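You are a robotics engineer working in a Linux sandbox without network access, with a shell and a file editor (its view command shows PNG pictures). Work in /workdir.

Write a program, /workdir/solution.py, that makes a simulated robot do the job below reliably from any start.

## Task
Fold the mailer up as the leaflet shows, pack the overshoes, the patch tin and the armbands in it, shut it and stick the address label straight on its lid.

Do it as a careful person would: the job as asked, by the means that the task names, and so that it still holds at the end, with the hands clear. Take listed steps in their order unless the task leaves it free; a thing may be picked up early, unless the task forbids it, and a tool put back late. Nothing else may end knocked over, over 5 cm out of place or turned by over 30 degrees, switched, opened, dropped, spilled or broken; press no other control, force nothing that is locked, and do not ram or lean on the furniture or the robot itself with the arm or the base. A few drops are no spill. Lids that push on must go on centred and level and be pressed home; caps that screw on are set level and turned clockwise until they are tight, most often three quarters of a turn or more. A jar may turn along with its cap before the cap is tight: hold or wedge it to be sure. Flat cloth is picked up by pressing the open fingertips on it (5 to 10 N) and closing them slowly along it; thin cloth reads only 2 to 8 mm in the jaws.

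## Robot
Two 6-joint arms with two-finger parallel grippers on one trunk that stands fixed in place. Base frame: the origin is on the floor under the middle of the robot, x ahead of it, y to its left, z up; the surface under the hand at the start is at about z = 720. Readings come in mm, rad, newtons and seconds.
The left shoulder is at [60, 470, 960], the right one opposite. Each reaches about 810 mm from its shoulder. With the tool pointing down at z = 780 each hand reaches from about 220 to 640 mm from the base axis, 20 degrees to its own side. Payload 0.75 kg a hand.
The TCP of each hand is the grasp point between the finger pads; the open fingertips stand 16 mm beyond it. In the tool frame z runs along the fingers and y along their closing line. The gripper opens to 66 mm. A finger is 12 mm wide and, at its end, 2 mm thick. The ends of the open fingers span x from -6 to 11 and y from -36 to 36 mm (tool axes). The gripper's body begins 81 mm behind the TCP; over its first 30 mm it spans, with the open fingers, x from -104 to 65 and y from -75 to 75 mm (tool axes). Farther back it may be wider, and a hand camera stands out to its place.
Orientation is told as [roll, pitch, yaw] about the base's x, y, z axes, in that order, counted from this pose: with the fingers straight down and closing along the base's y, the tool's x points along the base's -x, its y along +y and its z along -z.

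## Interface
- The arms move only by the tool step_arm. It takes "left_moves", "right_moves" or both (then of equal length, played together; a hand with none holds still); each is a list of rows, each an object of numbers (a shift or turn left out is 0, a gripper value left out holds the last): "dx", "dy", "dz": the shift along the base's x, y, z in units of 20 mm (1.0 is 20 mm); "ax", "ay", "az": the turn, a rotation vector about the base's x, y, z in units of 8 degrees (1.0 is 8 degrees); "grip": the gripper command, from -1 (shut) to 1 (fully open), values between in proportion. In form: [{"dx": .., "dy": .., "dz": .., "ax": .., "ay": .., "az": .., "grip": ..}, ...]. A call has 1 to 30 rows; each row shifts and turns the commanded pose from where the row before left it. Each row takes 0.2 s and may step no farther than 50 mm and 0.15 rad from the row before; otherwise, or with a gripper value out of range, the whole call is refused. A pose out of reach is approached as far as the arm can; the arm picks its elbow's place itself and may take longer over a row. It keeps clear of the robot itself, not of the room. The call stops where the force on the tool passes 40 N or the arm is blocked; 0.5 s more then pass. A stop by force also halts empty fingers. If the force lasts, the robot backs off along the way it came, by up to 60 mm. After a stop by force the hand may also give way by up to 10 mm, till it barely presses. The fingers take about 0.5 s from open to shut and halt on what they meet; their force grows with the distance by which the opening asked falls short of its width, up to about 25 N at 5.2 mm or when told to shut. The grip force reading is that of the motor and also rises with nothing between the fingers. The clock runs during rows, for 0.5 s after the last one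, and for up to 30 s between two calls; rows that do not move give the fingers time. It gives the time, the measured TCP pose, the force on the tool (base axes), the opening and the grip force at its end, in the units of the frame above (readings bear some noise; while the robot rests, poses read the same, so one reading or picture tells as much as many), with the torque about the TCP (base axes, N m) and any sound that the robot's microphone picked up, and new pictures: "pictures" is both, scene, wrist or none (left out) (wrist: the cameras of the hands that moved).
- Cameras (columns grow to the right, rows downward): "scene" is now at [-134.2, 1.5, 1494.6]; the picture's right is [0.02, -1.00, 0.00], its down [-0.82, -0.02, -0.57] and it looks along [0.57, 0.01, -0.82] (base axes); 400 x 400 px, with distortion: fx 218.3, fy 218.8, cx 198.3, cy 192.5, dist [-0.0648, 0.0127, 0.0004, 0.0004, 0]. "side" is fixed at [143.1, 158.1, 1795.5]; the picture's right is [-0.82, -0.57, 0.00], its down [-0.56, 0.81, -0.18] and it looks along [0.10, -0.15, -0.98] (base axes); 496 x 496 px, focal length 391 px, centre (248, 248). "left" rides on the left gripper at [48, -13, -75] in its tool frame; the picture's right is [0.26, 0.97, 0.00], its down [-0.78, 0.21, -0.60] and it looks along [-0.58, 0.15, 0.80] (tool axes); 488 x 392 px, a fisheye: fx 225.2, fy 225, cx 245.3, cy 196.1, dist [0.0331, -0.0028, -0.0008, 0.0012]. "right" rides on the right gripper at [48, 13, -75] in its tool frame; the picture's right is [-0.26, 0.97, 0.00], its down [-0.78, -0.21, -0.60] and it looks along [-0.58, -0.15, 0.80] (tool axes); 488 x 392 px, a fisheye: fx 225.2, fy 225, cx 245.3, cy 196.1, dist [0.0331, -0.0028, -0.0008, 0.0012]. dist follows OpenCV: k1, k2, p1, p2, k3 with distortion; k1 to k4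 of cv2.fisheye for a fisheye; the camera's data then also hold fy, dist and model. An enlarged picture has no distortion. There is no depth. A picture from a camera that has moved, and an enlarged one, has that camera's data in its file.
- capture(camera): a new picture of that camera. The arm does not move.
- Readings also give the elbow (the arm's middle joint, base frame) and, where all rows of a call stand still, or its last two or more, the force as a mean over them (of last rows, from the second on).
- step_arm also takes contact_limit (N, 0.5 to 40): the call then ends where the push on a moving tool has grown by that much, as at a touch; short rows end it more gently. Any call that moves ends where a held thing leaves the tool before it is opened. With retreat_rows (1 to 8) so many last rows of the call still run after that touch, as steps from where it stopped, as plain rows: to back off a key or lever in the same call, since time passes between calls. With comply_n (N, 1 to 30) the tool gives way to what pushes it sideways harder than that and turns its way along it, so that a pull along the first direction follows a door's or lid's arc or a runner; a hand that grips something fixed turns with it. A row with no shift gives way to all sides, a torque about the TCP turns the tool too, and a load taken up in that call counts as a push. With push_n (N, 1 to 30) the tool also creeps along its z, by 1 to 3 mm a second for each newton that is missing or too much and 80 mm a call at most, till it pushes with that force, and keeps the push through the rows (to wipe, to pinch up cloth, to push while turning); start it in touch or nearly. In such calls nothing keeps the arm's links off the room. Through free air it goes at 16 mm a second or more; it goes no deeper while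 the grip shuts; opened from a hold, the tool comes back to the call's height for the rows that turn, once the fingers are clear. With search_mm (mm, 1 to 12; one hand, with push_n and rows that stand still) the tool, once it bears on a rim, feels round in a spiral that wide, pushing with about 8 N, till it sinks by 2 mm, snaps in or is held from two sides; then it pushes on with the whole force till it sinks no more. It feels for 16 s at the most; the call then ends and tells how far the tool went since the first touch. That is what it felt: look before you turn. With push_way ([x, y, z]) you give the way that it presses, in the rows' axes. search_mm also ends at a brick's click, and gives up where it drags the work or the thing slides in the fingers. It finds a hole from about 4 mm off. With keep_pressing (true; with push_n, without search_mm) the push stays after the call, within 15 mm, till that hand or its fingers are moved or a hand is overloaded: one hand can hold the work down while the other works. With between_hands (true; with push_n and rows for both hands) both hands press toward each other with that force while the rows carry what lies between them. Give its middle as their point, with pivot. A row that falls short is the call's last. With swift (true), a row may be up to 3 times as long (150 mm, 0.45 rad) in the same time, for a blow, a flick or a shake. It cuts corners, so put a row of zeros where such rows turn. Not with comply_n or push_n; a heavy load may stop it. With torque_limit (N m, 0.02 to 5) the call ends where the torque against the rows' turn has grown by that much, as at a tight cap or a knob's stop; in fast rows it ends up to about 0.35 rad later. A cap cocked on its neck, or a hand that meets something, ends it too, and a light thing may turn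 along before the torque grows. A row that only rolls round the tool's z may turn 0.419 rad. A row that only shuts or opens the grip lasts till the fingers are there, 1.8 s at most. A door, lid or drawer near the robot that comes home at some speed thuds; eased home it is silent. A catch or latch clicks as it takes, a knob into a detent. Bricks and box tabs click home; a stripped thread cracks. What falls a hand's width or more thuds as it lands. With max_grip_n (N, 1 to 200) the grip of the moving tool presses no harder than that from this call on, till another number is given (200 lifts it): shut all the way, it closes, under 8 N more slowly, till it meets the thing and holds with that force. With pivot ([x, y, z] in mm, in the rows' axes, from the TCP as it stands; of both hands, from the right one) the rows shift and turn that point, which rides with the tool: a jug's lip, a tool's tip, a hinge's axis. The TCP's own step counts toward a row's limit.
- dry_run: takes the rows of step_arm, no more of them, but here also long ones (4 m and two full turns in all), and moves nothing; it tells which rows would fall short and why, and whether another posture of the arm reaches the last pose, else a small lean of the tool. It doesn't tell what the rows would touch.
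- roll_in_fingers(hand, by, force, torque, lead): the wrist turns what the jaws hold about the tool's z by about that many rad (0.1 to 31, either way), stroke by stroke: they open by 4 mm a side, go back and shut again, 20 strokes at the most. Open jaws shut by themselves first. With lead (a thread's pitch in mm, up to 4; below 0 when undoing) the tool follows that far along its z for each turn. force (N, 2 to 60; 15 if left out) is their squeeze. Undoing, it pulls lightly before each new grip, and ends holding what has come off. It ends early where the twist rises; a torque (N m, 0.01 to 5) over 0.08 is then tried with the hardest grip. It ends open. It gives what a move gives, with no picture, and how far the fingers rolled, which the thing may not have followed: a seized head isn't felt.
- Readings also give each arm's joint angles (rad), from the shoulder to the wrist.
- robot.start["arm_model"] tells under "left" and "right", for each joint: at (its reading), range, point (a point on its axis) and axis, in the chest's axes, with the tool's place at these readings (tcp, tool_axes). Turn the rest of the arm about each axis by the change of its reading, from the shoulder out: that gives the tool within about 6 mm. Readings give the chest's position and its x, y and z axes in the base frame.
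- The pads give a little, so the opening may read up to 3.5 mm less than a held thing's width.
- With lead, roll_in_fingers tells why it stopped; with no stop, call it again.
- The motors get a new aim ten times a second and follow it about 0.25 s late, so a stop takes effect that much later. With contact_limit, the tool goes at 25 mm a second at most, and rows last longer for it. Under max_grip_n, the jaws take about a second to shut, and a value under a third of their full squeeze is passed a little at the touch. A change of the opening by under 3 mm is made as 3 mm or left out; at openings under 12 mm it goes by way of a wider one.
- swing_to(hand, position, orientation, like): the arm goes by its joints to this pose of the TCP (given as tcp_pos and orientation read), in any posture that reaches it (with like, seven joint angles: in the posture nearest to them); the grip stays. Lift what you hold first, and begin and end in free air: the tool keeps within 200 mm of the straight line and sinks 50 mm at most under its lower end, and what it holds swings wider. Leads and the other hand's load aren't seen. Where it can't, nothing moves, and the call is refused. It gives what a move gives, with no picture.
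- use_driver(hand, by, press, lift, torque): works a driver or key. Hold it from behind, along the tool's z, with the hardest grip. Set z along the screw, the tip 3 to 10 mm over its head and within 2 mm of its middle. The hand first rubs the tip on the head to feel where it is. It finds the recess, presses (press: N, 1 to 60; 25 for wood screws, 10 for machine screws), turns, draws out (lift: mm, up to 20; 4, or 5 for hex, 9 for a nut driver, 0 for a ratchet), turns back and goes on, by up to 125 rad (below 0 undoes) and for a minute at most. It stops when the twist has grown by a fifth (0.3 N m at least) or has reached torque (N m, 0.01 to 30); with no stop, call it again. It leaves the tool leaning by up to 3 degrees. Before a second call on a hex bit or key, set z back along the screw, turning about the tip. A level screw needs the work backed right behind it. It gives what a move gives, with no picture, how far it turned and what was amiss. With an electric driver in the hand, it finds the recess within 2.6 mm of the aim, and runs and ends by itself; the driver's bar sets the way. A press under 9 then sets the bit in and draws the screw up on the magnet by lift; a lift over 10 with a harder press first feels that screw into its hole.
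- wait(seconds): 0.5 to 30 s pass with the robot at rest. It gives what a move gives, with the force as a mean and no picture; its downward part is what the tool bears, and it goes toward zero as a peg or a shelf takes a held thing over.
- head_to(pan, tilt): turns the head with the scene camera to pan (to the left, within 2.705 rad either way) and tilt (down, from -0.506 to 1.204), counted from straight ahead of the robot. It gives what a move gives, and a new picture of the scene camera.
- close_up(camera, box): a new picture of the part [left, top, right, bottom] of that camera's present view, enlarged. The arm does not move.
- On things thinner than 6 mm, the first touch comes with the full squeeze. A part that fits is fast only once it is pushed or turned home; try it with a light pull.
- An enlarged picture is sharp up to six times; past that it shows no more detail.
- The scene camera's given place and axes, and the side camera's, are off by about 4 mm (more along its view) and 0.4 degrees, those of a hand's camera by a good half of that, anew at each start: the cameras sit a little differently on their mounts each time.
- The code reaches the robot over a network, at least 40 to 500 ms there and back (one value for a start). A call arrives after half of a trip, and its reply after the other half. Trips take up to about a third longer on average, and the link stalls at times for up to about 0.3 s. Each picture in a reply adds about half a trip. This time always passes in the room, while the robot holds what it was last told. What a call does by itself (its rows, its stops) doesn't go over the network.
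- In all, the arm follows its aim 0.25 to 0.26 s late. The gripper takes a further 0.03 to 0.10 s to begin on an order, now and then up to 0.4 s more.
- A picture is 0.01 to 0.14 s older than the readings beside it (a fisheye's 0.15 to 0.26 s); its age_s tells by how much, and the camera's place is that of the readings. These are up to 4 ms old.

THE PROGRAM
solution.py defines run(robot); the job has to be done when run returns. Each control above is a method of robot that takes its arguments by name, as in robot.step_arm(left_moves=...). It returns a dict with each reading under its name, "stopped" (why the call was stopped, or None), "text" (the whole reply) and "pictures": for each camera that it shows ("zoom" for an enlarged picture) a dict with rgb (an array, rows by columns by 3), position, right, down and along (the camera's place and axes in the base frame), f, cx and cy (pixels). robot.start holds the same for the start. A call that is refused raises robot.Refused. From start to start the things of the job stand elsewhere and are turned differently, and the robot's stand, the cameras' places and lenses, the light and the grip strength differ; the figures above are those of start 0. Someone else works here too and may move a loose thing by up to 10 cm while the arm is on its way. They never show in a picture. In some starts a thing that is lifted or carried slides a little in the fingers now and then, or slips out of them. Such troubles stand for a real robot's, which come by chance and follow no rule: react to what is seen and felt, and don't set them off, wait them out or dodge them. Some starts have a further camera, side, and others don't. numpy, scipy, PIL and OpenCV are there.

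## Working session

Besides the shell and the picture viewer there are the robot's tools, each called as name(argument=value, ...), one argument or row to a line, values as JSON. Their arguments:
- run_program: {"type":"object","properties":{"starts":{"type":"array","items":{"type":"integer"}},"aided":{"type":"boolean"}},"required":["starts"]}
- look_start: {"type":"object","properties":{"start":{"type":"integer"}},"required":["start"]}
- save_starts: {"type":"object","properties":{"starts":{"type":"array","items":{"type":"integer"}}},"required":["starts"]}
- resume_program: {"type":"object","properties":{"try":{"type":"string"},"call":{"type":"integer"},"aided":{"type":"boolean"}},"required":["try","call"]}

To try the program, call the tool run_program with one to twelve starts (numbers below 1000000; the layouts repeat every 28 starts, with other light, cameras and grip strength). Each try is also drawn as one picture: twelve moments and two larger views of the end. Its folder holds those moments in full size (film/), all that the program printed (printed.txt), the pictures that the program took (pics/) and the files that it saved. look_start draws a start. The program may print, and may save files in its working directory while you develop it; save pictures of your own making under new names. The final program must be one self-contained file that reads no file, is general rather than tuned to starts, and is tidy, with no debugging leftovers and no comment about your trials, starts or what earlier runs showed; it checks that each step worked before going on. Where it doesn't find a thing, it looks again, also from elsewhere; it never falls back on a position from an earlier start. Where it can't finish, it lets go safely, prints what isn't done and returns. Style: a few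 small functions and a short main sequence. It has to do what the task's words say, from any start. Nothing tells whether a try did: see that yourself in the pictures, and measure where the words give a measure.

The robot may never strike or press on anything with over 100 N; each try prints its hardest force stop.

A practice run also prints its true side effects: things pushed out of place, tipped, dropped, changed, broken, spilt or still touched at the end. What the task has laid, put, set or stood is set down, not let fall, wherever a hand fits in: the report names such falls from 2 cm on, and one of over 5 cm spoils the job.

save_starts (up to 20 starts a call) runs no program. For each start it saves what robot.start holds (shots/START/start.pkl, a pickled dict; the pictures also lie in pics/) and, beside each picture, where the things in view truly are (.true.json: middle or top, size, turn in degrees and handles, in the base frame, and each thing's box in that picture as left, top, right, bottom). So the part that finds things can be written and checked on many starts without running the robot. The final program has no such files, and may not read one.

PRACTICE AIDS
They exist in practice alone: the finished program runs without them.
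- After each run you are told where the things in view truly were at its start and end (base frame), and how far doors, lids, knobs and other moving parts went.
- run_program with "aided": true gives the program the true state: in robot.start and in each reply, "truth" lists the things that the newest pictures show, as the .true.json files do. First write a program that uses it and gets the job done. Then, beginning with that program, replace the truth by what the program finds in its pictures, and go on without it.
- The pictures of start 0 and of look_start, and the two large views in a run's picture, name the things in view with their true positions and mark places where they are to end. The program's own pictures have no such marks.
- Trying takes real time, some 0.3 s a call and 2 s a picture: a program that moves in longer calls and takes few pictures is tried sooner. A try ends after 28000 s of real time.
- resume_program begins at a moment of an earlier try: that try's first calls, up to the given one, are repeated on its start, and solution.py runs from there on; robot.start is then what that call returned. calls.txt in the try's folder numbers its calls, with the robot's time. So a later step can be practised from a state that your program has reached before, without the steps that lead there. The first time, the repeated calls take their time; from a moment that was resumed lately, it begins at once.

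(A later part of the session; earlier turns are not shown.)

```bash
cd /workdir; cat src/e_look.py
```

```text
# ---------------------------------------------------------------- seeing how the mailer stands

def cut_edges(name):
    """The sides of a panel that are cuts and not creases."""
    outline = np.array(PANELS[name][3], float)
    creases = [(point, axis) for own, (parent, point, axis, _) in PANELS.items() if parent and name in (own, parent)]
    sides = np.stack([outline, np.roll(outline, -1, 0)], 1)
    return sides[[all(np.abs((side - point) @ [axis[1], axis[0]]).max() > 0.1 for point, axis in creases) for side in sides]]


CUTS = {name: cut_edges(name).reshape(-1, 2) for name in PANELS}


def draw_mailer(pic, place, angles):
    """Where a picture would show the card's faces, at twice its size; cut edges show the card's core."""
    shapes = []
    for name, (p, R) in panel_poses(place_of(*place), angles).items():
        face, cuts = np.array(PANELS[name][3]) @ R[:, :2].T + p, CUTS[name] @ R[:, :2].T + p
        sight = face.mean(0) - pic["position"]
        shapes.append((sight @ pic["along"], len(face), np.vstack([face - MID * np.sign(sight @ R[:, 2]) * R[:, 2], cuts])))
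    shapes.sort(key=lambda shape: -shape[0])
    pixels = np.round(16 * (2 * project(pic, np.vstack([shape[2] for shape in shapes])) + 0.5)).astype(np.int32)
    image = np.zeros(2 * np.array(pic["rgb"].shape[:2]), np.uint8)
    for depth, corners, points in shapes:
        own, pixels = pixels[:len(points)], pixels[len(points):]
        cv2.polylines(image, list(own[corners:].reshape(-1, 2, 2)), False, 0, max(1, round(5 * pic["f"] / depth)), shift=4)
        cv2.fillPoly(image, [own[:corners]], 255, shift=4)
    return image


def as_seen_in(other, pic, image):
    """An image that belongs to another picture from the same place, redrawn for this picture."""
    rows, columns = np.indices(pic["rgb"].shape[:2])
    rays = np.stack([(columns - pic["cx"]) / pic["f"], (rows - pic["cy"]) / pic["f"], np.ones_like(rows)], -1)
    at = project(other, other["position"] + 1000 * rays @ np.array([pic[k] for k in AXES]))
    return cv2.remap(image, at.astype(np.float32), None, cv2.INTER_LINEAR)


def wood_level(pic):
    """How bright the table is in a picture."""
    rgb = smooth(pic)
    return np.percentile(np.r_[rgb[tealness(rgb) < -0.2][:, 0], 150], 60)


def is_tray(rig):
    return rig.angle("right inner") > 80


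def card_in(rig, pic):
    """Where a picture shows card, and where it tells anything: not on the black arms or the leaflet's drawings."""
    rgb, near = smooth(pic), np.ones((5, 5))
    teal, green = tealness(rgb), rgb[..., 1] - rgb[..., 0]
    card = np.uint8(teal > 0.07)
    edge = cv2.morphologyEx(card, cv2.MORPH_GRADIENT, near)
    card = np.where(edge, 2 * green > cv2.dilate(green, near) + cv2.erode(green, near), card)
    dark = (np.abs(teal + 0.02) < 0.11) & (rgb[..., 1] < 0.8 * wood_level(pic))
    hidden = cv2.dilate(cv2.morphologyEx(np.uint8(dark), cv2.MORPH_OPEN, near), near)
    if is_tray(rig):
        at, B = place_of(*rig.blank)
        middle = vec((-70, -47, 65), (70, -47, 65), (70, 47, 65), (-70, 47, 65), (70, -47, 30), (-70, -47, 30)) @ B.T + at
        cv2.fillConvexPoly(hidden, cv2.convexHull(np.int32(project(pic, middle))), 1)
    return np.float32(card), np.float32(1 - np.maximum(hidden, as_seen_in(rig.leaflet, pic, rig.drawings)))


class Sight:
    """A picture of the mailer, to be explained by its place and the angles of some of its creases."""

    def __init__(self, rig, pic, names):
        self.pic, self.names, self.angles = pic, names, rig.angles
        self.card, self.known = card_in(rig, pic)
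        self.guess = np.r_[rig.blank, [rig.angle(name) for name in names]]
        self.spread = np.r_[20, 20, 8, [10] * len(names)]
        self.pixel = (vec(*rig.blank[:2], TABLE) - pic["position"]) @ pic["along"] / pic["f"]

    def misfit(self, x, coarse):
        drawn = draw_mailer(self.pic, x[:3], {**self.angles, **dict(zip(self.names, x[3:]))})
        off = (cv2.resize(drawn, self.card.shape[::-1], interpolation=cv2.INTER_AREA) / np.float32(255) - self.card) * self.known
        off = cv2.GaussianBlur(cv2.resize(off, None, fx=1 / coarse, fy=1 / coarse, interpolation=cv2.INTER_AREA), (0, 0), 1.0)
        return np.r_[off.ravel() * np.float32(coarse * self.pixel / 3), np.float32((x - self.guess) / self.spread)]

    def cost(self, x, coarse=1):
        off = self.misfit(x, coarse)
        return off @ off

    def refine(self, x, levels, count):
        """Fit the first few values, from coarse to fine."""
        for coarse in levels:
            off = self.misfit(x, coarse)
            steps = np.diag(np.r_[1, 1, 0.4, [1.5] * len(self.names)])[:count] * coarse**0.7
            slope = np.stack([self.misfit(x + step, coarse) - self.misfit(x - step, coarse) for step in steps]) / 2
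            for _ in range(3):
                x = x - np.clip(np.linalg.solve(slope @ slope.T, slope @ off), -4, 4) @ steps
                off = self.misfit(x, coarse)
        return x

    def scan(self, x, k):
        """Try a crease at every angle."""
        return min((np.r_[x[:k], angle, x[k + 1:]] for angle in np.r_[x[k], -10:130:5]), key=lambda x: self.cost(x, 2))


def explain(rig, pic, unsure, reach):
    """Take the mailer's place, within a reach, and its angles from a picture; gives how much of it stays unexplained."""
    loose = [name for name in ("back", "front") if rig.angle(name) > 5]
    if is_tray(rig):
        loose = ["lid", "flap"] if rig.angle("lid") < 70 else []
    names = list(unsure) + [name for name in loose if name not in unsure]
    sight = Sight(rig, pic, names)
    shifts = [np.r_[x, y, yaw, [0] * len(names)] for x in range(-reach, reach + 1, 24) for y in range(-reach, reach + 1, 24)
              for yaw in range(-reach // 4, reach // 4 + 1, 10)]
    nearest = min(sight.guess + shifts, key=lambda x: sight.cost(x, 10))
    fits = []
    for x, levels in ((sight.guess, ()), (sight.guess, (8, 5)), (nearest, (20, 20, 10, 10, 5))):
        x = sight.refine(x, levels, 3)
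        for k in range(len(unsure)):
            x = sight.scan(x, 3 + k)
        fits.append(sight.refine(x, (4, 2, 2), len(x)))
    x = sight.refine(min(fits, key=sight.cost), (1,), len(x))
    rig.blank, rig.angles = x[:3], {**rig.angles, **dict(zip(names, x[3:]))}
    return sight.cost(x)


def mailer_picture(rig, margin):
    """An enlarged picture of the head's camera with all of the mailer in it."""
    poses = panel_poses(place_of(*rig.blank), rig.angles)
    points = np.vstack([np.array(PANELS[name][3]) @ R[:, :2].T + p for name, (p, R) in poses.items()])
    low, high = points.min(0), points.max(0)
    return scene_zoom(rig, (low + high) / 2, max(high - low) / 2 + margin)


def look(rig, *unsure):
    """See where the mailer is and how far these creases are folded; gives how far it is from where it was taken to be."""
    before, angles = rig.blank, rig.angles
    for reach in (0, 120, 0):
        last = rig.blank
        doubt = explain(rig, mailer_picture(rig, 45 + reach), unsure, reach)
        seen(rig, last, doubt, unsure)
        if doubt < 250 and np.linalg.norm(rig.blank - last) < 30:
            break
    if doubt > 600:
        rig.blank, rig.angles = before, angles
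        raise Trouble("the mailer does not look as it should")
    return np.linalg.norm((rig.blank - before) * [1, 1, 2])


def need(rig, crease, least):
    """Make sure that a crease has been seen to stand at least at an angle."""
    if rig.angle(crease) < least:
        raise Trouble(f"the {crease} crease stands at only {rig.angle(crease):.0f} degrees")


def approach(rig, poses):
    """Swing hands to poses that go with the mailer, and anew if it has been moved meanwhile."""
    for _ in range(4):
        rig.swing(**poses())
        if look(rig) < 15:
            return
    raise Trouble("the mailer does not keep still")


# ---------------------------------------------------------------- finding the other things

FEEDER_TOP = TABLE + 75
BOARD = TABLE + 9
DECK = vec(182, 0, 835)     # the front edge of the robot's own deck, which hides some of the table
LABEL_EDGES = rim(oblong(60, 80), 3.0)


def is_wood(rgb):
    return tealness(rgb) < -0.14


def is_pale(pic, rgb):
    return (np.abs(tealness(rgb) + 0.03) < 0.09) & (rgb[..., 2] > 0.75 * wood_level(pic))


def over_deck(pic, points):
    """Which points the head's camera sees over the deck."""
    ray, edge = points - pic["position"], DECK - pic["position"]
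    return ray[..., 0] * edge[2] < (edge[0] + 8) * ray[..., 2]


def light_to_dark(deep, inner, outer, far):
    return (inner - outer)[..., 2] / 15 * (far[..., 2] < 0.75 * inner[..., 2]) * (np.abs(tealness(inner) + 0.03) < 0.12)


def heading(R):
    return np.degrees(np.arctan2(R[1, 0], R[0, 0]))


def label_in(pic, points, yaws, droop=0.0):
    """The label's place on a level grid, by its edges; it may droop to its left. None if it does not show."""
    def pose(x):
        return vec(x[0], x[1], points[0, 0, 2]), rot_z(np.radians(x[2])) @ turn(np.radians([x[3], x[4], 0]))

    pale = cv2.morphologyEx(np.uint8(is_pale(pic, colours(pic, points))), cv2.MORPH_CLOSE, disc(4))
    place, match = search(points, 2.0 * pale - 1, oblong(60, 80), yaws, 8)
    x, _, count = fit_edges(lambda x: [(pic, *put(LABEL_EDGES, pose(x)))], np.r_[place, 0, -droop], [5, 5, 6] + [0.1 + droop / 4] * 2,
                            (12, 6, 3, 2), light_to_dark)
    note('label', x, round(match, 2), round(count / LABEL_EDGES.shape[1], 2))
    return x[:3] if match > 0.4 and count > 0.5 * LABEL_EDGES.shape[1] else None


def views_of(rig, hand, middle, half):
    """Pictures of a part of the table: from the head, then from two places of a hand."""
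    yield scene_zoom(rig, middle, half)
    for aside in (70, -70):
        rig.grip(**{hand: 66})
        rig.swing(**{hand: (middle + [-50, aside, 190], tool(0, 0, 0))})
        pic = hand_look(rig, hand)
        rig.swing(**{hand: REST[hand]})
        yield pic


def find_label(rig):
    """The place of the label on its feeder, with its free end toward the robot."""
    middle = vec(420, -330, FEEDER_TOP)
    for pic in views_of(rig, "right", middle, 290):
        place = label_in(pic, grid(middle, (230, 280), 2, FEEDER_TOP), range(-180, 0, 3))
        if place is not None:
            return place
    raise Trouble("the label is not to be seen")


def find_board(rig):
    middle = vec(430, 420, BOARD)
    pic, points = scene_zoom(rig, middle, 330), grid(middle, (280, 320), 4, BOARD)
    rgb = colours(pic, points)
    pale = cv2.morphologyEx(np.uint8(is_pale(pic, rgb)), cv2.MORPH_CLOSE, disc(9))
    return search(points, np.where(pale, 1.0, -1.0 * is_wood(rgb)), oblong(150, 270), range(0, 180, 3), 15)[0]


def find_leaflet(rig):
    """The middle of the strip of table behind the leaflet's foot; notes where its drawings show."""
    pic, points = scene_zoom(rig, vec(690, 40, 850), 470), grid((660, 40), (170, 480), 5, TABLE)
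    card = cv2.dilate(draw_mailer(pic, rig.blank, rig.angles)[::2, ::2], disc(3))
    rig.leaflet, rig.drawings = pic, cv2.dilate(np.uint8((tealness(smooth(pic)) > 0.05) & (card == 0)), disc(2))
    table = is_wood(colours(pic, points)) | (sample(card, project(pic, points)) > 0)
    return search(points, 1.0 - 2 * table, oblong(100, 420), range(-30, 31, 2), 25)[0]


def survey(rig):
    """Find the mailer, and what it and the hands have to keep clear of, each as x, y, yaw, length and width."""
    for pan in (0.0, 0.0, 0.15, -0.15):
        rig.blank = calibrate(rig, pan)
        if rig.blank is not None:
            break
    else:
        raise Trouble("the flat mailer is not to be seen")
    label = find_label(rig)
    at, B = place_of(*label)
    rig.obstacles = {"leaflet": (*find_leaflet(rig), 100, 420), "board": (*find_board(rig), 150, 270), "label": (*label, 60, 80),
                     "feeder": (*(at + 43 * B[:, 1])[:2], label[2], 120, 118)}
    note(rig.obstacles)


def is_good(name, pic, rgb):
    """Where a thing's own colours show, on a grid of 2 mm."""
    r, g, b = np.moveaxis(rgb, -1, 0)
    if name == "patch tin":
        return (g < 0.68 * r) & (b > 0.72 * g) & (r > 0.4 * wood_level(pic))
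    if name == "armbands":
        return (g - b > 2.5 * np.abs(r - g)) & (b < 0.72 * g)
    dark = (np.abs(tealness(rgb) + 0.03) < 0.11) & (g < 0.58 * wood_level(pic))
    logo = cv2.morphologyEx(np.uint8((g > 0.62 * r) & (g < 0.92 * r) & (b < 0.62 * g)), cv2.MORPH_OPEN, disc(2))
    logo &= cv2.morphologyEx(np.uint8(dark), cv2.MORPH_CLOSE, disc(10))
    return (dark | (logo > 0)) & (cv2.dilate(logo, disc(24)) > 0)


def good_in(name, pic, points, yaws, frame=(np.zeros(3), np.eye(3))):
    """A thing's place on a grid of 2 mm that lies in a frame at half its height, and how well it fits."""
    length, width = GOODS[name][:2]
    own = seen = True
    for z in (-7, 7):
        level = (points + [0, 0, z]) @ frame[1].T + frame[0]
        rgb = np.where(("model" in pic or over_deck(pic, level)[..., None]), colours(pic, level), np.nan)
        seen = seen & np.isfinite(rgb[..., 0])
        mask = cv2.morphologyEx(np.uint8(is_good(name, pic, rgb)), cv2.MORPH_OPEN, disc(1))
        own = own & cv2.morphologyEx(mask, cv2.MORPH_CLOSE, disc(9), borderValue=0)
    round_one = 24 * np.stack([rot_z(a)[:2, 0] for a in np.linspace(0, 2 * np.pi, 24)])
    outline, yaws = (round_one, [0]) if length == width else (oblong(length, width), yaws)
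    place, match = search(points, (2.0 * own - 1) * seen, outline, yaws, 10)
    return place, match * (4 * own.sum() > 0.3 * length * width)


def find_good(rig, name):
    middle = vec(420, 300, BOARD + 8)
    for pic in views_of(rig, "left", middle, 400):
        place, match = good_in(name, pic, grid(middle, (270, 390), 2, middle[2]), range(0, 180, 6))
        note('found', name, place, round(match, 2)); WRIST.append((name, pic, None, 0, place))
        if match > 0.25:
            return place
    raise Trouble(f"the {name} cannot be found")


def good_at_hand(rig, name, height):
    """The place of a thing whose middle is at a height, as the left hand sees it below or between its fingers."""
    pic = hand_look(rig, "left")
    p, R = rig.arms["left"].pose()
    at, B = place_of(*p[:2], heading(R), height)
    place, match = good_in(name, pic, grid((0, 0), (100, 80), 2, 0), range(-90, 90, 2), (at, B))
    note('at hand', name, place, round(match, 2)); WRIST.append((name, pic, (at, B), rig.arms["left"].gap, place))
    if match < 0.3:
        raise Trouble(f"the hand does not see the {name}")
    return np.r_[(at + B @ vec(*place[:2], 0))[:2], heading(R) + place[2]]
```

```bash
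cd /workdir; cat src/d_box.py; cat src/dev.py
```

```text
# ---------------------------------------------------------------- the mailer's panels

MID = 1.5       # height of the card's middle above the table


def both_halves(half):
    return half + [(-u, v) for u, v in half[::-1]]


def make_panels():
    """Each panel: its parent, a point on its crease, the crease's axis, and its outline as it lies flat."""
    panels = {
        "base": (None, (0, 0), (1, 0), both_halves([(93.3, -54), (93.3, 54)])),
        "front": ("base", (0, -54), (-1, 0), both_halves([(5.2, -107.1), (9.1, -111.1), (11.2, -116.7), (90, -116.7), (90, -54)])),
        "back": ("base", (0, 54), (1, 0), both_halves([(90, 54), (90, 117)])),
        "lid": ("back", (0, 117), (1, 0), both_halves([(82.3, 117), (82.3, 221.5)])),
        "flap": ("lid", (0, 221.5), (1, 0), both_halves([(77.2, 221.5), (77.1, 256.7), (75.6, 263.9), (71.7, 270.1), (64, 276), (55.8, 277.8)]))}
    ear = [(90, 57), (135.5, 57), (139.3, 61.1), (139.3, 98.7), (114.8, 113), (90, 114.7)]
    sides = {
        "front ear": ("front", 90, [(u, -v) for u, v in ear]),
        "back ear": ("back", 90, ear),
        "wing": ("lid", 82.3, [(82.3, 119), (90.5, 120.6), (99.4, 124.3), (108, 130), (118.2, 139.8), (127.6, 151.5), (135.6, 164),
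                               (135.5, 195.5), (82.3, 214.7)]),
        "outer": ("base", 93.3, [(93.3, -55.4), (156.6, -55.4), (156.6, 55.4), (93.3, 55.4)]),
        "top": ("outer", 156.6, [(156.6, -51.2), (163.2, -51), (163.2, 51), (156.6, 51.2)]),
        "inner": ("top", 163.2, [(163.2, -51), (223.5, -48), (223.5, 48), (163.2, 51)])}
    for hand, s in SIDE.items():
        for name, (parent, u, outline) in sides.items():
            panels[f"{hand} {name}"] = (parent if parent in panels else f"{hand} {parent}", (s * u, 0), (0, -s),
                                        [(s * a, b) for a, b in outline])
    return panels


PANELS = make_panels()


def panel_poses(place, angles):
    """For each panel, the frame that takes its flat coordinates (w = 0 on the card's middle) into the room."""
    poses = {"base": (place[0] + place[1] @ vec(0, 0, MID), place[1])}
    for name, (parent, point, axis, _) in PANELS.items():
        if parent:
            p, R = poses[parent]
            fold = turn(np.radians(angles.get(name, 0.0)) * vec(*axis, 0))
            poses[name] = p + R @ (vec(*point, 0) - fold @ vec(*point, 0)), R @ fold
    return poses


MIRROR = np.diag([1.0, -1.0, 1.0])
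OTHER = {"left": "right", "right": "left"}


def spot(rig, hand, point, aim, finger=0, opening=None):
    """Fingertip pose at a point of the mailer, told as for the right hand and mirrored for the left.

    aim is as for tool(), with the lid's direction as azimuth 0; finger (1 or -1) puts that finger's inner edge there."""
    s, (at, B) = SIDE[hand], place_of(*rig.blank)
    R = aim if np.ndim(aim) == 2 else tool(*aim)
    R = rot_z(np.radians(rig.blank[2] + 90)) @ (R if s == 1 else MIRROR @ R @ MIRROR)
    opening = rig.arms[hand].opening if opening is None else opening
    return at + B @ (vec(*point) * [s, 1, 1]) - R[:, 1] * s * finger * opening / 2, R


def arc(radius, angle, behind=0.0):
    """Distance from a crease and height of a point on a panel that has been raised by an angle."""
    a = np.radians(angle)
    return radius * np.cos(a) + behind * np.sin(a), MID + radius * np.sin(a) - behind * np.cos(a)


def on_panel(name, angles, u, v, w=0.0):
    """Point of a right-hand panel in the mailer's frame, and the panel's turn in the axes of an aim."""
    p, R = panel_poses(place_of(0, 0, 0, 0), angles)[name]
    return p + R @ vec(u, v, w), rot_z(-np.pi / 2) @ R @ rot_z(np.pi / 2)


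def shifted(pose, by):
    return pose[0] + by, pose[1]


def pushing(pose, force):
    return pose[0], pose[1], force


def pressing(pose, newtons):
    return pushing(pose, vec(0, 0, -newtons))


def touching(rig, hand, u, v, aim):
    """Pose of shut fingertips that rest on the flat card."""
    p, R = spot(rig, hand, (u, v, 3), aim)
    return p + [0, 0, 5 * abs(R[2, 0]) + 2.5 * abs(R[2, 1])], R


def press(rig, newtons, **poses):
    """Come down on these poses from above and press."""
    rig.move(**{hand: [shifted(pose, vec(0, 0, z)) for z in (22, 5)] for hand, pose in poses.items()})
    rig.move(step=6, free=False, **{hand: [pressing(pose, 2), pressing(pose, newtons)] for hand, pose in poses.items()})


def backed(pose, mm):
    return shifted(pose, -mm * pose[1][:, 2])


def leave(rig, hand, back=0.0, up=0.0):
    """Draw a hand back along its fingers and upward, and take it aside."""
    rig.move(step=15, **{hand: shifted(backed(rig.arms[hand].pose(), back), vec(0, 0, up))})
    rig.swing(**{hand: spot(rig, hand, (265, -40, 200), (0, 0, 60))})


def hold(rig, hand, u, v, aim, newtons=12.0):
    """Press the card to the table with shut fingertips."""
    rig.grip(**{hand: 0})
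    approach(rig, lambda: {hand: shifted(backed(touching(rig, hand, u, v, aim), 50), vec(0, 0, 70))})
    press(rig, newtons, **{hand: touching(rig, hand, u, v, aim)})


def room(rig, place, outline, things=None):
    """How far an outline at a place stays from things, each told as x, y, yaw, length and width."""
    at, B = place_of(*place)
    points = outline @ B[:2, :2].T + at[:2]
    gaps = []
    for x, y, yaw, length, width in things or rig.obstacles.values():
        off = np.abs((points - [x, y]) @ rot_z(np.radians(yaw))[:2, :2]) - [length / 2, width / 2]
        gaps.append((np.linalg.norm(np.maximum(off, 0), axis=1) + np.minimum(off.max(1), 0)).min())
    return min(gaps)


def best_place(rig, wish, reach, outline, turns=6):
    """The place near a wished one that leaves an outline most room."""
    def worth(place):
        off = np.abs(place - wish)
        return min(room(rig, place, outline), 25) - off @ [0.15, 0.04, 0.4] - 0.15 * max(0, off[1] - 70)
    return max((wish + [x, y, yaw] for x in range(reach[0], reach[1] + 1, 8) for y in range(-160, 200, 4)
                for yaw in range(-turns, turns + 1, 3)), key=worth)


def firm_point(rig, hand):
    """A point of the flat blank on a hand's own side, well away from its cuts."""
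    def depth(point):
        return min(14, max(cv2.pointPolygonTest(np.float32(panel[3]), tuple(point), True) for panel in PANELS.values()))
    B = place_of(*rig.blank)[1]
    return max(((B.T @ vec(x, -y * SIDE[hand], 0))[:2] for y in (105, 115, 90, 125, 80) for x in (75, 85, 95, 65)), key=depth)


def drag(rig, goal, points, outline):
    """Slide the mailer to a place with the shut fingertips of both hands, set on these points of it."""
    def tips(place):
        at, B = place_of(*place)
        return {hand: (at + B @ vec(*points[hand], 3), tool(0, 0, -90 * s)) for hand, s in SIDE.items()}

    def route(by):
        return np.vstack([np.linspace(rig.blank, by, 5)[1:], np.linspace(by, goal, 5)[1:]])

    rig.grip(left=0, right=0)
    approach(rig, lambda: {hand: shifted(pose, vec(0, 0, 100)) for hand, pose in tips(rig.blank).items()})
    middle = (rig.blank + goal) / 2
    turns = (rig.blank[2], middle[2], goal[2])
    by = max((vec(middle[0] + x, middle[1] + y, yaw) for x in (-30, -15, 0, 15, 30) for y in range(-45, 46, 15) for yaw in turns),
             key=lambda by: np.mean([min(room(rig, place, outline), 15) for place in route(by)]) - 0.01 * np.abs(by - middle).sum())
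    note('route', goal, [round(room(rig, place, outline)) for place in route(by)])
    start = tips(rig.blank)
    press(rig, 5, **start)
    first = {hand: rig.arms[hand].pose()[0] - start[hand][0] for hand in SIDE}
    way = [tips(place) for place in route(by)]
    rig.move(step=8, free=False, **{hand: [pressing(w[hand], 5) for w in way] for hand in SIDE})
    for _ in range(2):
        lag = {hand: (way[-1][hand][0] + first[hand] - rig.arms[hand].pose()[0]) * [1, 1, 0] for hand in SIDE}
        if max(np.linalg.norm(d) for d in lag.values()) > 3:
            rig.move(step=5, free=False, **{hand: pressing(shifted(rig.arms[hand].goal, lag[hand]), 5) for hand in SIDE})
    rig.move(step=10, **{hand: [shifted(rig.arms[hand].pose(), vec(0, 0, z)) for z in (3, 100)] for hand in SIDE})
    rig.blank = np.array(goal, float)


def lift(rig, hand, height=40.0):
    """Raise a hand straight up from where it is."""
    rig.move(step=10, **{hand: shifted(rig.arms[hand].pose(), vec(0, 0, height))})


def pry(rig, name, v, upto):
    """Raise a flat wing or ear of the left half by pushing on its edge, while the right hand holds the card and pushes back."""
    crease, edge = PANELS[name][3][0][0], min(u for u, _ in PANELS[name][3])
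    arm, held = rig.arms["left"], rig.arms["right"].goal

    def at(d, z):
        return spot(rig, "left", (d - crease, v, z), (90, 12, 0), -1)

    def squeeze(step, *way):
        rig.move(step, False, left=[pushing(pose, share * push) for pose, share in way],
                 right=[pushing(held, load(held) - 0.6 * share * push) for _, share in way])

    for _ in range(5):
        if rig.angle(name) > 12:
            break
        radius = crease - edge
        push = 11 * unit((held[0] - at(radius, 0)[0]) * [1, 1, 0])
        rig.move(left=[at(radius + 7, 30), at(radius + 7, 6)])
        unloaded, start = arm.gap, at(radius - 1, 0)
        rig.move(step=3, free=False, left=[pressing(at(radius + 7, 0), 1.2), pressing(start, 1.2), pushing(start, 0.3 * push - [0, 0, 1.2])])
        for share in (1, 1.15, 1.3, 1.45):
            squeeze(3, (start, share))
            if arm.gap - unloaded > 1.8:
                break
        note('push', where(rig, 'left', -1), round(arm.gap - unloaded, 1), share)
        squeeze(2, *[(at(*arc(radius - 1, angle, 1.5)), share) for angle in (5, 10, 15)])
        note('15', where(rig, 'left', -1), round(arm.gap - unloaded, 1))
        squeeze(4, *[(at(*arc(radius - 1, angle, 2)), part * share) for angle, part in zip(np.linspace(22, upto, 4), (0.8, 0.65, 0.5, 0.4))])
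        rep(rig,'pried','left',-1)
        squeeze(8, *[(at(*arc(radius + 10, angle)), 0) for angle in (upto - 8, 25)], (at(radius + 25, 50), 0))
        look(rig, name)
    need(rig, name, 12)


def pinch(rig, hand, what, thickness=2.0):
    """Shut a hand, and make sure that it has card between its fingers."""
    rig.grip(**{hand: 0})
    if not 0.45 * thickness < rig.arms[hand].gap < thickness + 4:
        raise Trouble(f"the {hand} hand has missed the {what}")
# ---------------------------------------------------------------- development harness
import pickle, time, traceback, os, copy
np.set_printoptions(precision=1, suppress=True, linewidth=200)
LOG = []; NOTE = []
def note(*a):
    NOTE.append(f"[{BASE + len(LOG)}] " + " ".join(str(x) for x in a))
BASE = 0
class Recorder:
    def __init__(s, robot):
        global AIDED; AIDED = 'truth' in robot.start
        s._r = robot; s.start = robot.start; s.Refused = robot.Refused
    def __getattr__(s, name):
        def f(**kw):
            t = time.time(); r = getattr(s._r, name)(**kw)
            LOG.append((name, kw, r, time.time() - t))
            extra = [l for l in r['text'].split('\n') if not l.startswith(('left_', 'right_', 'time', 'chest', 'head', 'left joints', 'right joints', 'taken', 'truth', 'stops so far')) and 'of its own' not in l]
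            if extra: note('  TEXT', [e[:75] for e in extra])
            return r
        return f
def dev_save():
    pickle.dump([(n, k, {a: b for a, b in r.items() if a != 'pictures'}, t) for n, k, r, t in LOG], open('log.pkl', 'wb')); pickle.dump((LOOKS, WRIST), open('looks.pkl', 'wb')); open('notes.txt', 'w').write('\n'.join(NOTE) + '\n')
def checkpoint(rig, name):
    r = rig.robot; rig.robot = None
    pickle.dump((BASE + len(LOG), rig.__dict__ | {'arms': {h: a.__dict__ for h, a in rig.arms.items()}}), open(f'cp_{name}.pkl', 'wb')); rig.robot = r
    note('CHECKPOINT', name)
def restore(robot, run, name):
    global BASE
    BASE, d = pickle.load(open(f'/workdir/runs/{run}/cp_{name}.pkl', 'rb'))
    rig = Rig.__new__(Rig); rig.clicks = 0; rig.taken = {}; rig.__dict__.update(d); rig.robot = robot
    for h, a in d['arms'].items():
        arm = Arm.__new__(Arm); arm.bent = np.zeros(6); arm.sure = False; arm.__dict__.update(a); rig.arms[h] = arm
    return rig
def dbg(rig, point, half=130, cam='side', tag=''):
    """debug picture; also notes the truth"""
    if cam == 'side':
        pic = rig.side; u, v = project(pic, point); w = max(42, pic['f'] * half / ((point - pic['position']) @ pic['along']))
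        u, v = np.clip([u, v], w, 496 - w)
        r = rig.call('close_up', camera='side', box=[int(u - w), int(v - w), int(u + w), int(v + w)])
    else:
        scene_zoom(rig, point, half); r = LOG[-1][2]
    note(tag, truth_line(r))
    return r
def truth_line(r):
    T = r.get('truth') or []
    sh = lambda n: ''.join(w[0].upper() if w in ('left', 'right') else w[:2] for w in n.split()[1:])
    return ' '.join([f"{sh(t['name'])}={t['now']:.0f}" for t in T if 'now' in t and abs(t['now']) > 0.6] + [f"{t['name']}@{t['centre']},{t['yaw']},{t.get('tilt')}" for t in T if t['name'] == 'mailer'])
def true_state(rig, tag=None, half=150, given=None):
    """box pose (calibrated frame) and hinge angles from the truth of a side zoom"""
    r = {'truth': given} if given else dbg(rig, vec(*rig.blank[:2], 760), half, tag=tag or '')
    if given: note(tag, truth_line(r))
    T = {t['name']: t for t in r['truth']}
    piv = {'mailer': (0, 0), 'mailer front wall': (0, -54), 'mailer back wall': (0, 54), 'mailer left outer wall': (-93.3, 0), 'mailer right outer wall': (93.3, 0)}
    have = [n for n in piv if n in T]
    if 'mailer' in T:
        m = T['mailer']
        f = lambda x: np.r_[np.concatenate([(rot_z(np.radians(x[2]))[:2, :2] @ piv[n] + x[:2] - np.array(T[n].get('pivot', T[n]['centre'])[:2])) for n in have]), x[2] - m['yaw']]
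        x = least_squares(f, np.r_[m['centre'][:2], m['yaw']]).x
        if not hasattr(rig, 'true_off'): rig.true_off = rig.blank - x; note('true_off', rig.true_off)
        rig.blank = x + rig.true_off
    rig.true_things = getattr(rig, 'true_things', {}) | {t[0]: t for t in true_things(r['truth'])}
    rig.true = getattr(rig, 'true', {}) | {TRUE_NAMES[n[7:]]: t['now'] for n, t in T.items() if 'now' in t}
    return rig.true
TRUE_NAMES = {'front wall': 'front', 'back wall': 'back', 'lid': 'lid', 'tuck flap': 'flap'}
for _h in SIDE:
    for _a, _b in (('front ear',) * 2, ('back ear',) * 2, ('lid wing', 'wing'), ('outer wall', 'outer'), ('wall top', 'top'), ('inner wall', 'inner')):
        TRUE_NAMES[f'{_h} {_a}'] = f'{_h} {_b}'
PARTS = {'rail': ((-26, -75, -127), (19, 75, -95)), 'd405': ((-112, -23, -152), (-58, 23, -100)), 'mount': ((-58, -15, -166), (-24, 15, -116)),
         'fish': ((33, -24, -104), (61, 24, -80)), 'stalk': ((16, -21, -126), (56, 21, -101)), 'motor': ((-32, -37, -186), (24, 37, -127)), 'wrist': ((-38, -36, -250), (30, 36, -186))}
def _surf(lo, hi, d=12):
    g = np.stack(np.meshgrid(*[np.linspace(a, b, max(2, int((b - a) / d) + 1)) for a, b in zip(lo, hi)], indexing='ij'), -1).reshape(-1, 3)
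    return g[((g == lo) | (g == hi)).any(1)]
PART_PTS = {k: _surf(*v) for k, v in PARTS.items()}
def finger_pts(gap, s):
    out = []
    for d in list(np.arange(0, 71, 3.5)) + [82, 95]:
        e = min(d, 68)
        for x in np.linspace(-4.85 - .36 * e, 4.85 + .2 * e, 4):
            for y in (min(.1 * d, 7), 2.5 + .42 * e): out.append((x, s * (gap / 2 + y), -d))
    return np.array(out)
def box_dist(P, lo, hi):
    q = np.abs(P - (np.array(lo) + hi) / 2) - (np.array(hi) - lo) / 2
    return np.linalg.norm(np.maximum(q, 0), axis=-1) + np.minimum(q.max(-1), 0)
def poly_dist(P, poly):
    A = np.array(poly, float); B = np.roll(A, -1, 0); d = B - A
    w = P[:, None, :2] - A; t = np.clip((w * d).sum(-1) / (d * d).sum(-1), 0, 1)
    e = np.linalg.norm(w - t[..., None] * d, axis=-1).min(1)
    cross = ((A[:, 1] > P[:, None, 1]) != (B[:, 1] > P[:, None, 1])) & (P[:, None, 0] < A[:, 0] + w[..., 1] * d[:, 0] / (d[:, 1] + 1e-9))
    return np.hypot(np.where(cross.sum(1) % 2, 0, e), np.maximum(np.abs(P[:, 2]) - 1.5, 0))
def clearances(poses, gaps, qs=None, panels=None, things=(), fingers=False, only=None, far=30):
    """poses: hand -> fingertip pose. Returns sorted list of (distance, what)"""
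    out = []; W = {}
    for h, (p, R) in poses.items():
        W[h] = {k: v @ R.T + p for k, v in PART_PTS.items()}
        W[h]['finger'] = np.vstack([finger_pts(gaps[h], s) for s in (1, -1)]) @ R.T + p
        if qs and qs.get(h) is not None:
            pts = chain(h, qs[h])[2]; d = unit(pts[3] - pts[2]); a = unit(np.cross(d, [0, 0, 1])); b = np.cross(d, a)
            W[h]['fore'] = np.array([pts[2] + t * (pts[3] - pts[2]) + 36 * (i * a + j * b) for t in np.linspace(0, 1, 16) for i, j in ((1, 0), (-1, 0), (0, 1), (0, -1), (.8, .8), (-.8, .8), (.8, -.8), (-.8, -.8))])
    pc = {n: (p + R @ vec(*np.mean(PANELS[n][3], 0), 0), np.linalg.norm(np.array(PANELS[n][3]) - np.mean(PANELS[n][3], 0), axis=1).max()) for n, (p, R) in (panels or {}).items()}
    for h in (only or poses):
        for k, P in W[h].items():
            m = P.mean(0); rad = np.linalg.norm(P - m, axis=1).max() + far
            if k != 'finger': out.append((P[:, 2].min() - TABLE, f'{h} {k}-table'))
            if m[0] - rad < 182 and m[2] - rad < 835: out.append((box_dist(P, (-400, -700, 773), (182, 700, 835)).min(), f'{h} {k}-deck'))
            if m[0] + rad > 575: out.append((np.maximum(np.maximum((575 - P[:, 0]) * .875 + (P[:, 2] - 720) * .485, P[:, 2] - 995), np.abs(P[:, 1] - 40) - 290).min(), f'{h} {k}-leaflet'))
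            for n, c, size, yaw in things:
                if P[:, 2].min() < c[2] + size[2] / 2 + far and np.linalg.norm(m - c) < rad + np.linalg.norm(size) / 2:
                    out.append((box_dist((P - c) @ rot_z(np.radians(yaw)), -np.array(size) / 2, np.array(size) / 2).min(), f'{h} {k}-{n}'))
            if panels and (fingers or k != 'finger'):
                for n, (p, R) in panels.items():
                    if np.linalg.norm(m - pc[n][0]) < rad + pc[n][1]:
                        L = (P - p) @ R; L = L[np.abs(L[:, 2]) < far + 2]
                        if len(L): out.append((poly_dist(L, PANELS[n][3]).min(), f'{h} {k}-{n}'))
            for o, (p, R) in poses.items():
                if o != h and np.linalg.norm(m - p + 125 * R[:, 2]) < rad + 135:
                    L = (P - p) @ R
                    for k2, (lo, hi) in PARTS.items(): out.append((box_dist(L, lo, hi).min(), f'{h} {k}-{o} {k2}'))
    if len(poses) == 2 and np.linalg.norm(poses['left'][0] - poses['right'][0]) < 200:
        out.append((np.linalg.norm(W['left']['finger'][::3, None] - W['right']['finger'][None, ::3], axis=-1).min(), 'finger-finger'))
    return sorted(out)
def true_things(T):
    out = []
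    for t in T:
        if t['name'] in ('overshoes', 'patch tin', 'armbands', 'small order board', 'label feeder'): out.append((t['name'], np.array(t['centre']), t['size'], t['yaw']))
    return out
FINGERS = True
def caller():
    import sys
    f = sys._getframe(2); st = []; sw = f.f_code.co_name == 'swing'
    while f:
        if f.f_code.co_name not in ('_checked', 'move', 'swing', 'run', '<module>', 'settle', 'one', 'f') and 'sol' in f.f_code.co_filename: st.append(f'{f.f_code.co_name}:{f.f_lineno}')
        f = f.f_back
    return '<'.join(st[:2]) + (' swing' if sw else '')
_play = Rig.play
def _checked(self, full, jaws={}):
    worst = {}; who = caller(); paths = {h: [q for q, _ in P] for h, P in full.items()}
    n = len(next(iter(paths.values())))
    for k in sorted(set(list(range(0, n, 2)) + [n - 1])):
        qs = {h: paths[h][k] if h in paths else a.q for h, a in self.arms.items()}
        for d, w in clearances({h: a.pose(qs[h]) for h, a in self.arms.items()}, {h: a.opening + (jaws.get(h, a.opening) - a.opening) * k / n for h, a in self.arms.items()}, qs, panels=panel_poses(place_of(*self.blank), self.angles) if hasattr(self,'angles') and self.blank is not None else None, things=list(getattr(self, 'true_things', {}).values()), only=list(paths), far=8, fingers=who.endswith('swing'))[:3]:
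            if d < 6 and not ('finger-' in w and w.split('-')[1] in ('overshoes', 'patch tin', 'armbands', 'small order board')): worst[w] = min(worst.get(w, 99), round(d))
    for h, P in paths.items():
        m = min(abs(q[4]) for q in P)
        if m < 0.15: worst[h + ' q5'] = round(float(m), 2)
    if worst: note('  CLEAR', who, {k.replace('right','R').replace('left','L'): v for k, v in worst.items()})
    return _play(self, full, jaws)
if globals().get("CHECK", False): Rig.play = _checked
def where(rig, hand, finger=0):
    a = rig.arms[hand]; p, R = a.pose(); at, B = place_of(*rig.blank)
    return B.T @ (p + R[:, 1] * SIDE[hand] * finger * a.gap / 2 - at) * [SIDE[hand], 1, 1]
AIDED = False; WRIST = []; LOOKS = []; REP = True
def true_now(r):
    T = {t['name']: t for t in r.get('truth') or []}
    return T, {TRUE_NAMES[n[7:]]: t['now'] for n, t in T.items() if 'now' in t}
def rep(rig, tag, hand=None, finger=0, half=230):
    if hand: note(tag, where(rig, hand, finger), rig.arms[hand].force, round(rig.arms[hand].gap, 1))
    if AIDED and REP: scene_zoom(rig, vec(*rig.blank[:2], 770), 260); note('     ', truth_line(LOG[-1][2]))
def seen(rig, last, doubt, unsure):
    r = LOG[-1][2]; T, A = true_now(r); off = ''
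    if 'mailer' in T:
        m = np.r_[T['mailer']['centre'][:2], T['mailer']['yaw']]
        if not hasattr(rig, 'true_off'): rig.true_off = rig.blank - m
        off = (rig.blank - m - rig.true_off).round()
        note('      ', truth_line(r))
    names = list(unsure) + [k for k in (('lid', 'flap') if is_tray(rig) else ('back', 'front')) if k not in unsure and (is_tray(rig) or rig.angles.get(k, 0) > 5)]
    note('SEE', caller().split('<')[-1].split(':')[0], rig.blank.round(), 'moved', (rig.blank - last).round(), 'err', off, 'doubt', round(doubt), *[f"{k}:{rig.angles[k]:.0f}/{A.get(k, '')}" for k in names])
    pic = nudged(r['pictures']['zoom'], rig.scene_error)
    LOOKS.append(dict(call=BASE + len(LOG), where=caller(), pic=pic, last=last, blank=rig.blank.copy(), angles=dict(rig.angles), true=A, unsure=unsure, doubt=doubt, off=off))

_joints = Arm.joints
def _joints2(self, pose, near=None):
    q = _joints(self, pose, near); e = np.degrees(apart(self.pose(q), pose)[1])
    if e > 6: note('  CLEAR', caller(), {self.hand[0].upper() + ' leant': -round(e)})
    return q
Arm.joints = _joints2

def label_truth(rig, tag):
    if not AIDED: return
    scene_zoom(rig,vec(*rig.arms['right'].pose()[0][:2],790) if 'pe' in str(tag) or 'pin' in str(tag) else vec(*rig.blank[:2],790),100); r=LOG[-1][2]
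    note(tag,[(t['centre'],t['yaw'],t['tilt'],t.get('foot_top_z')) for t in r.get('truth') or [] if t['name']=='address label'],truth_line(r))
def caller_of(e): return '>'.join(f'{f.name}:{f.lineno}' for f in [f for f in traceback.extract_tb(e.__traceback__) if f.name not in('move','swing','joints','<dictcomp>','<module>','one','play','work','_joints2')][-3:])

def go_on(robot, run, name, first, last=None):
    """resume: steps first..last (1-based) from a checkpoint"""
    rig = restore(Recorder(robot), run, name)
    try:
        for k in range(first - 1, last or len(STEPS)):
            attempt(rig, *STEPS[k]); checkpoint(rig, f's{k + 1}')
        print('DONE')
    except Exception as e: print(caller_of(e), repr(e)[:150]); note(traceback.format_exc())
    finally: dev_save()
```

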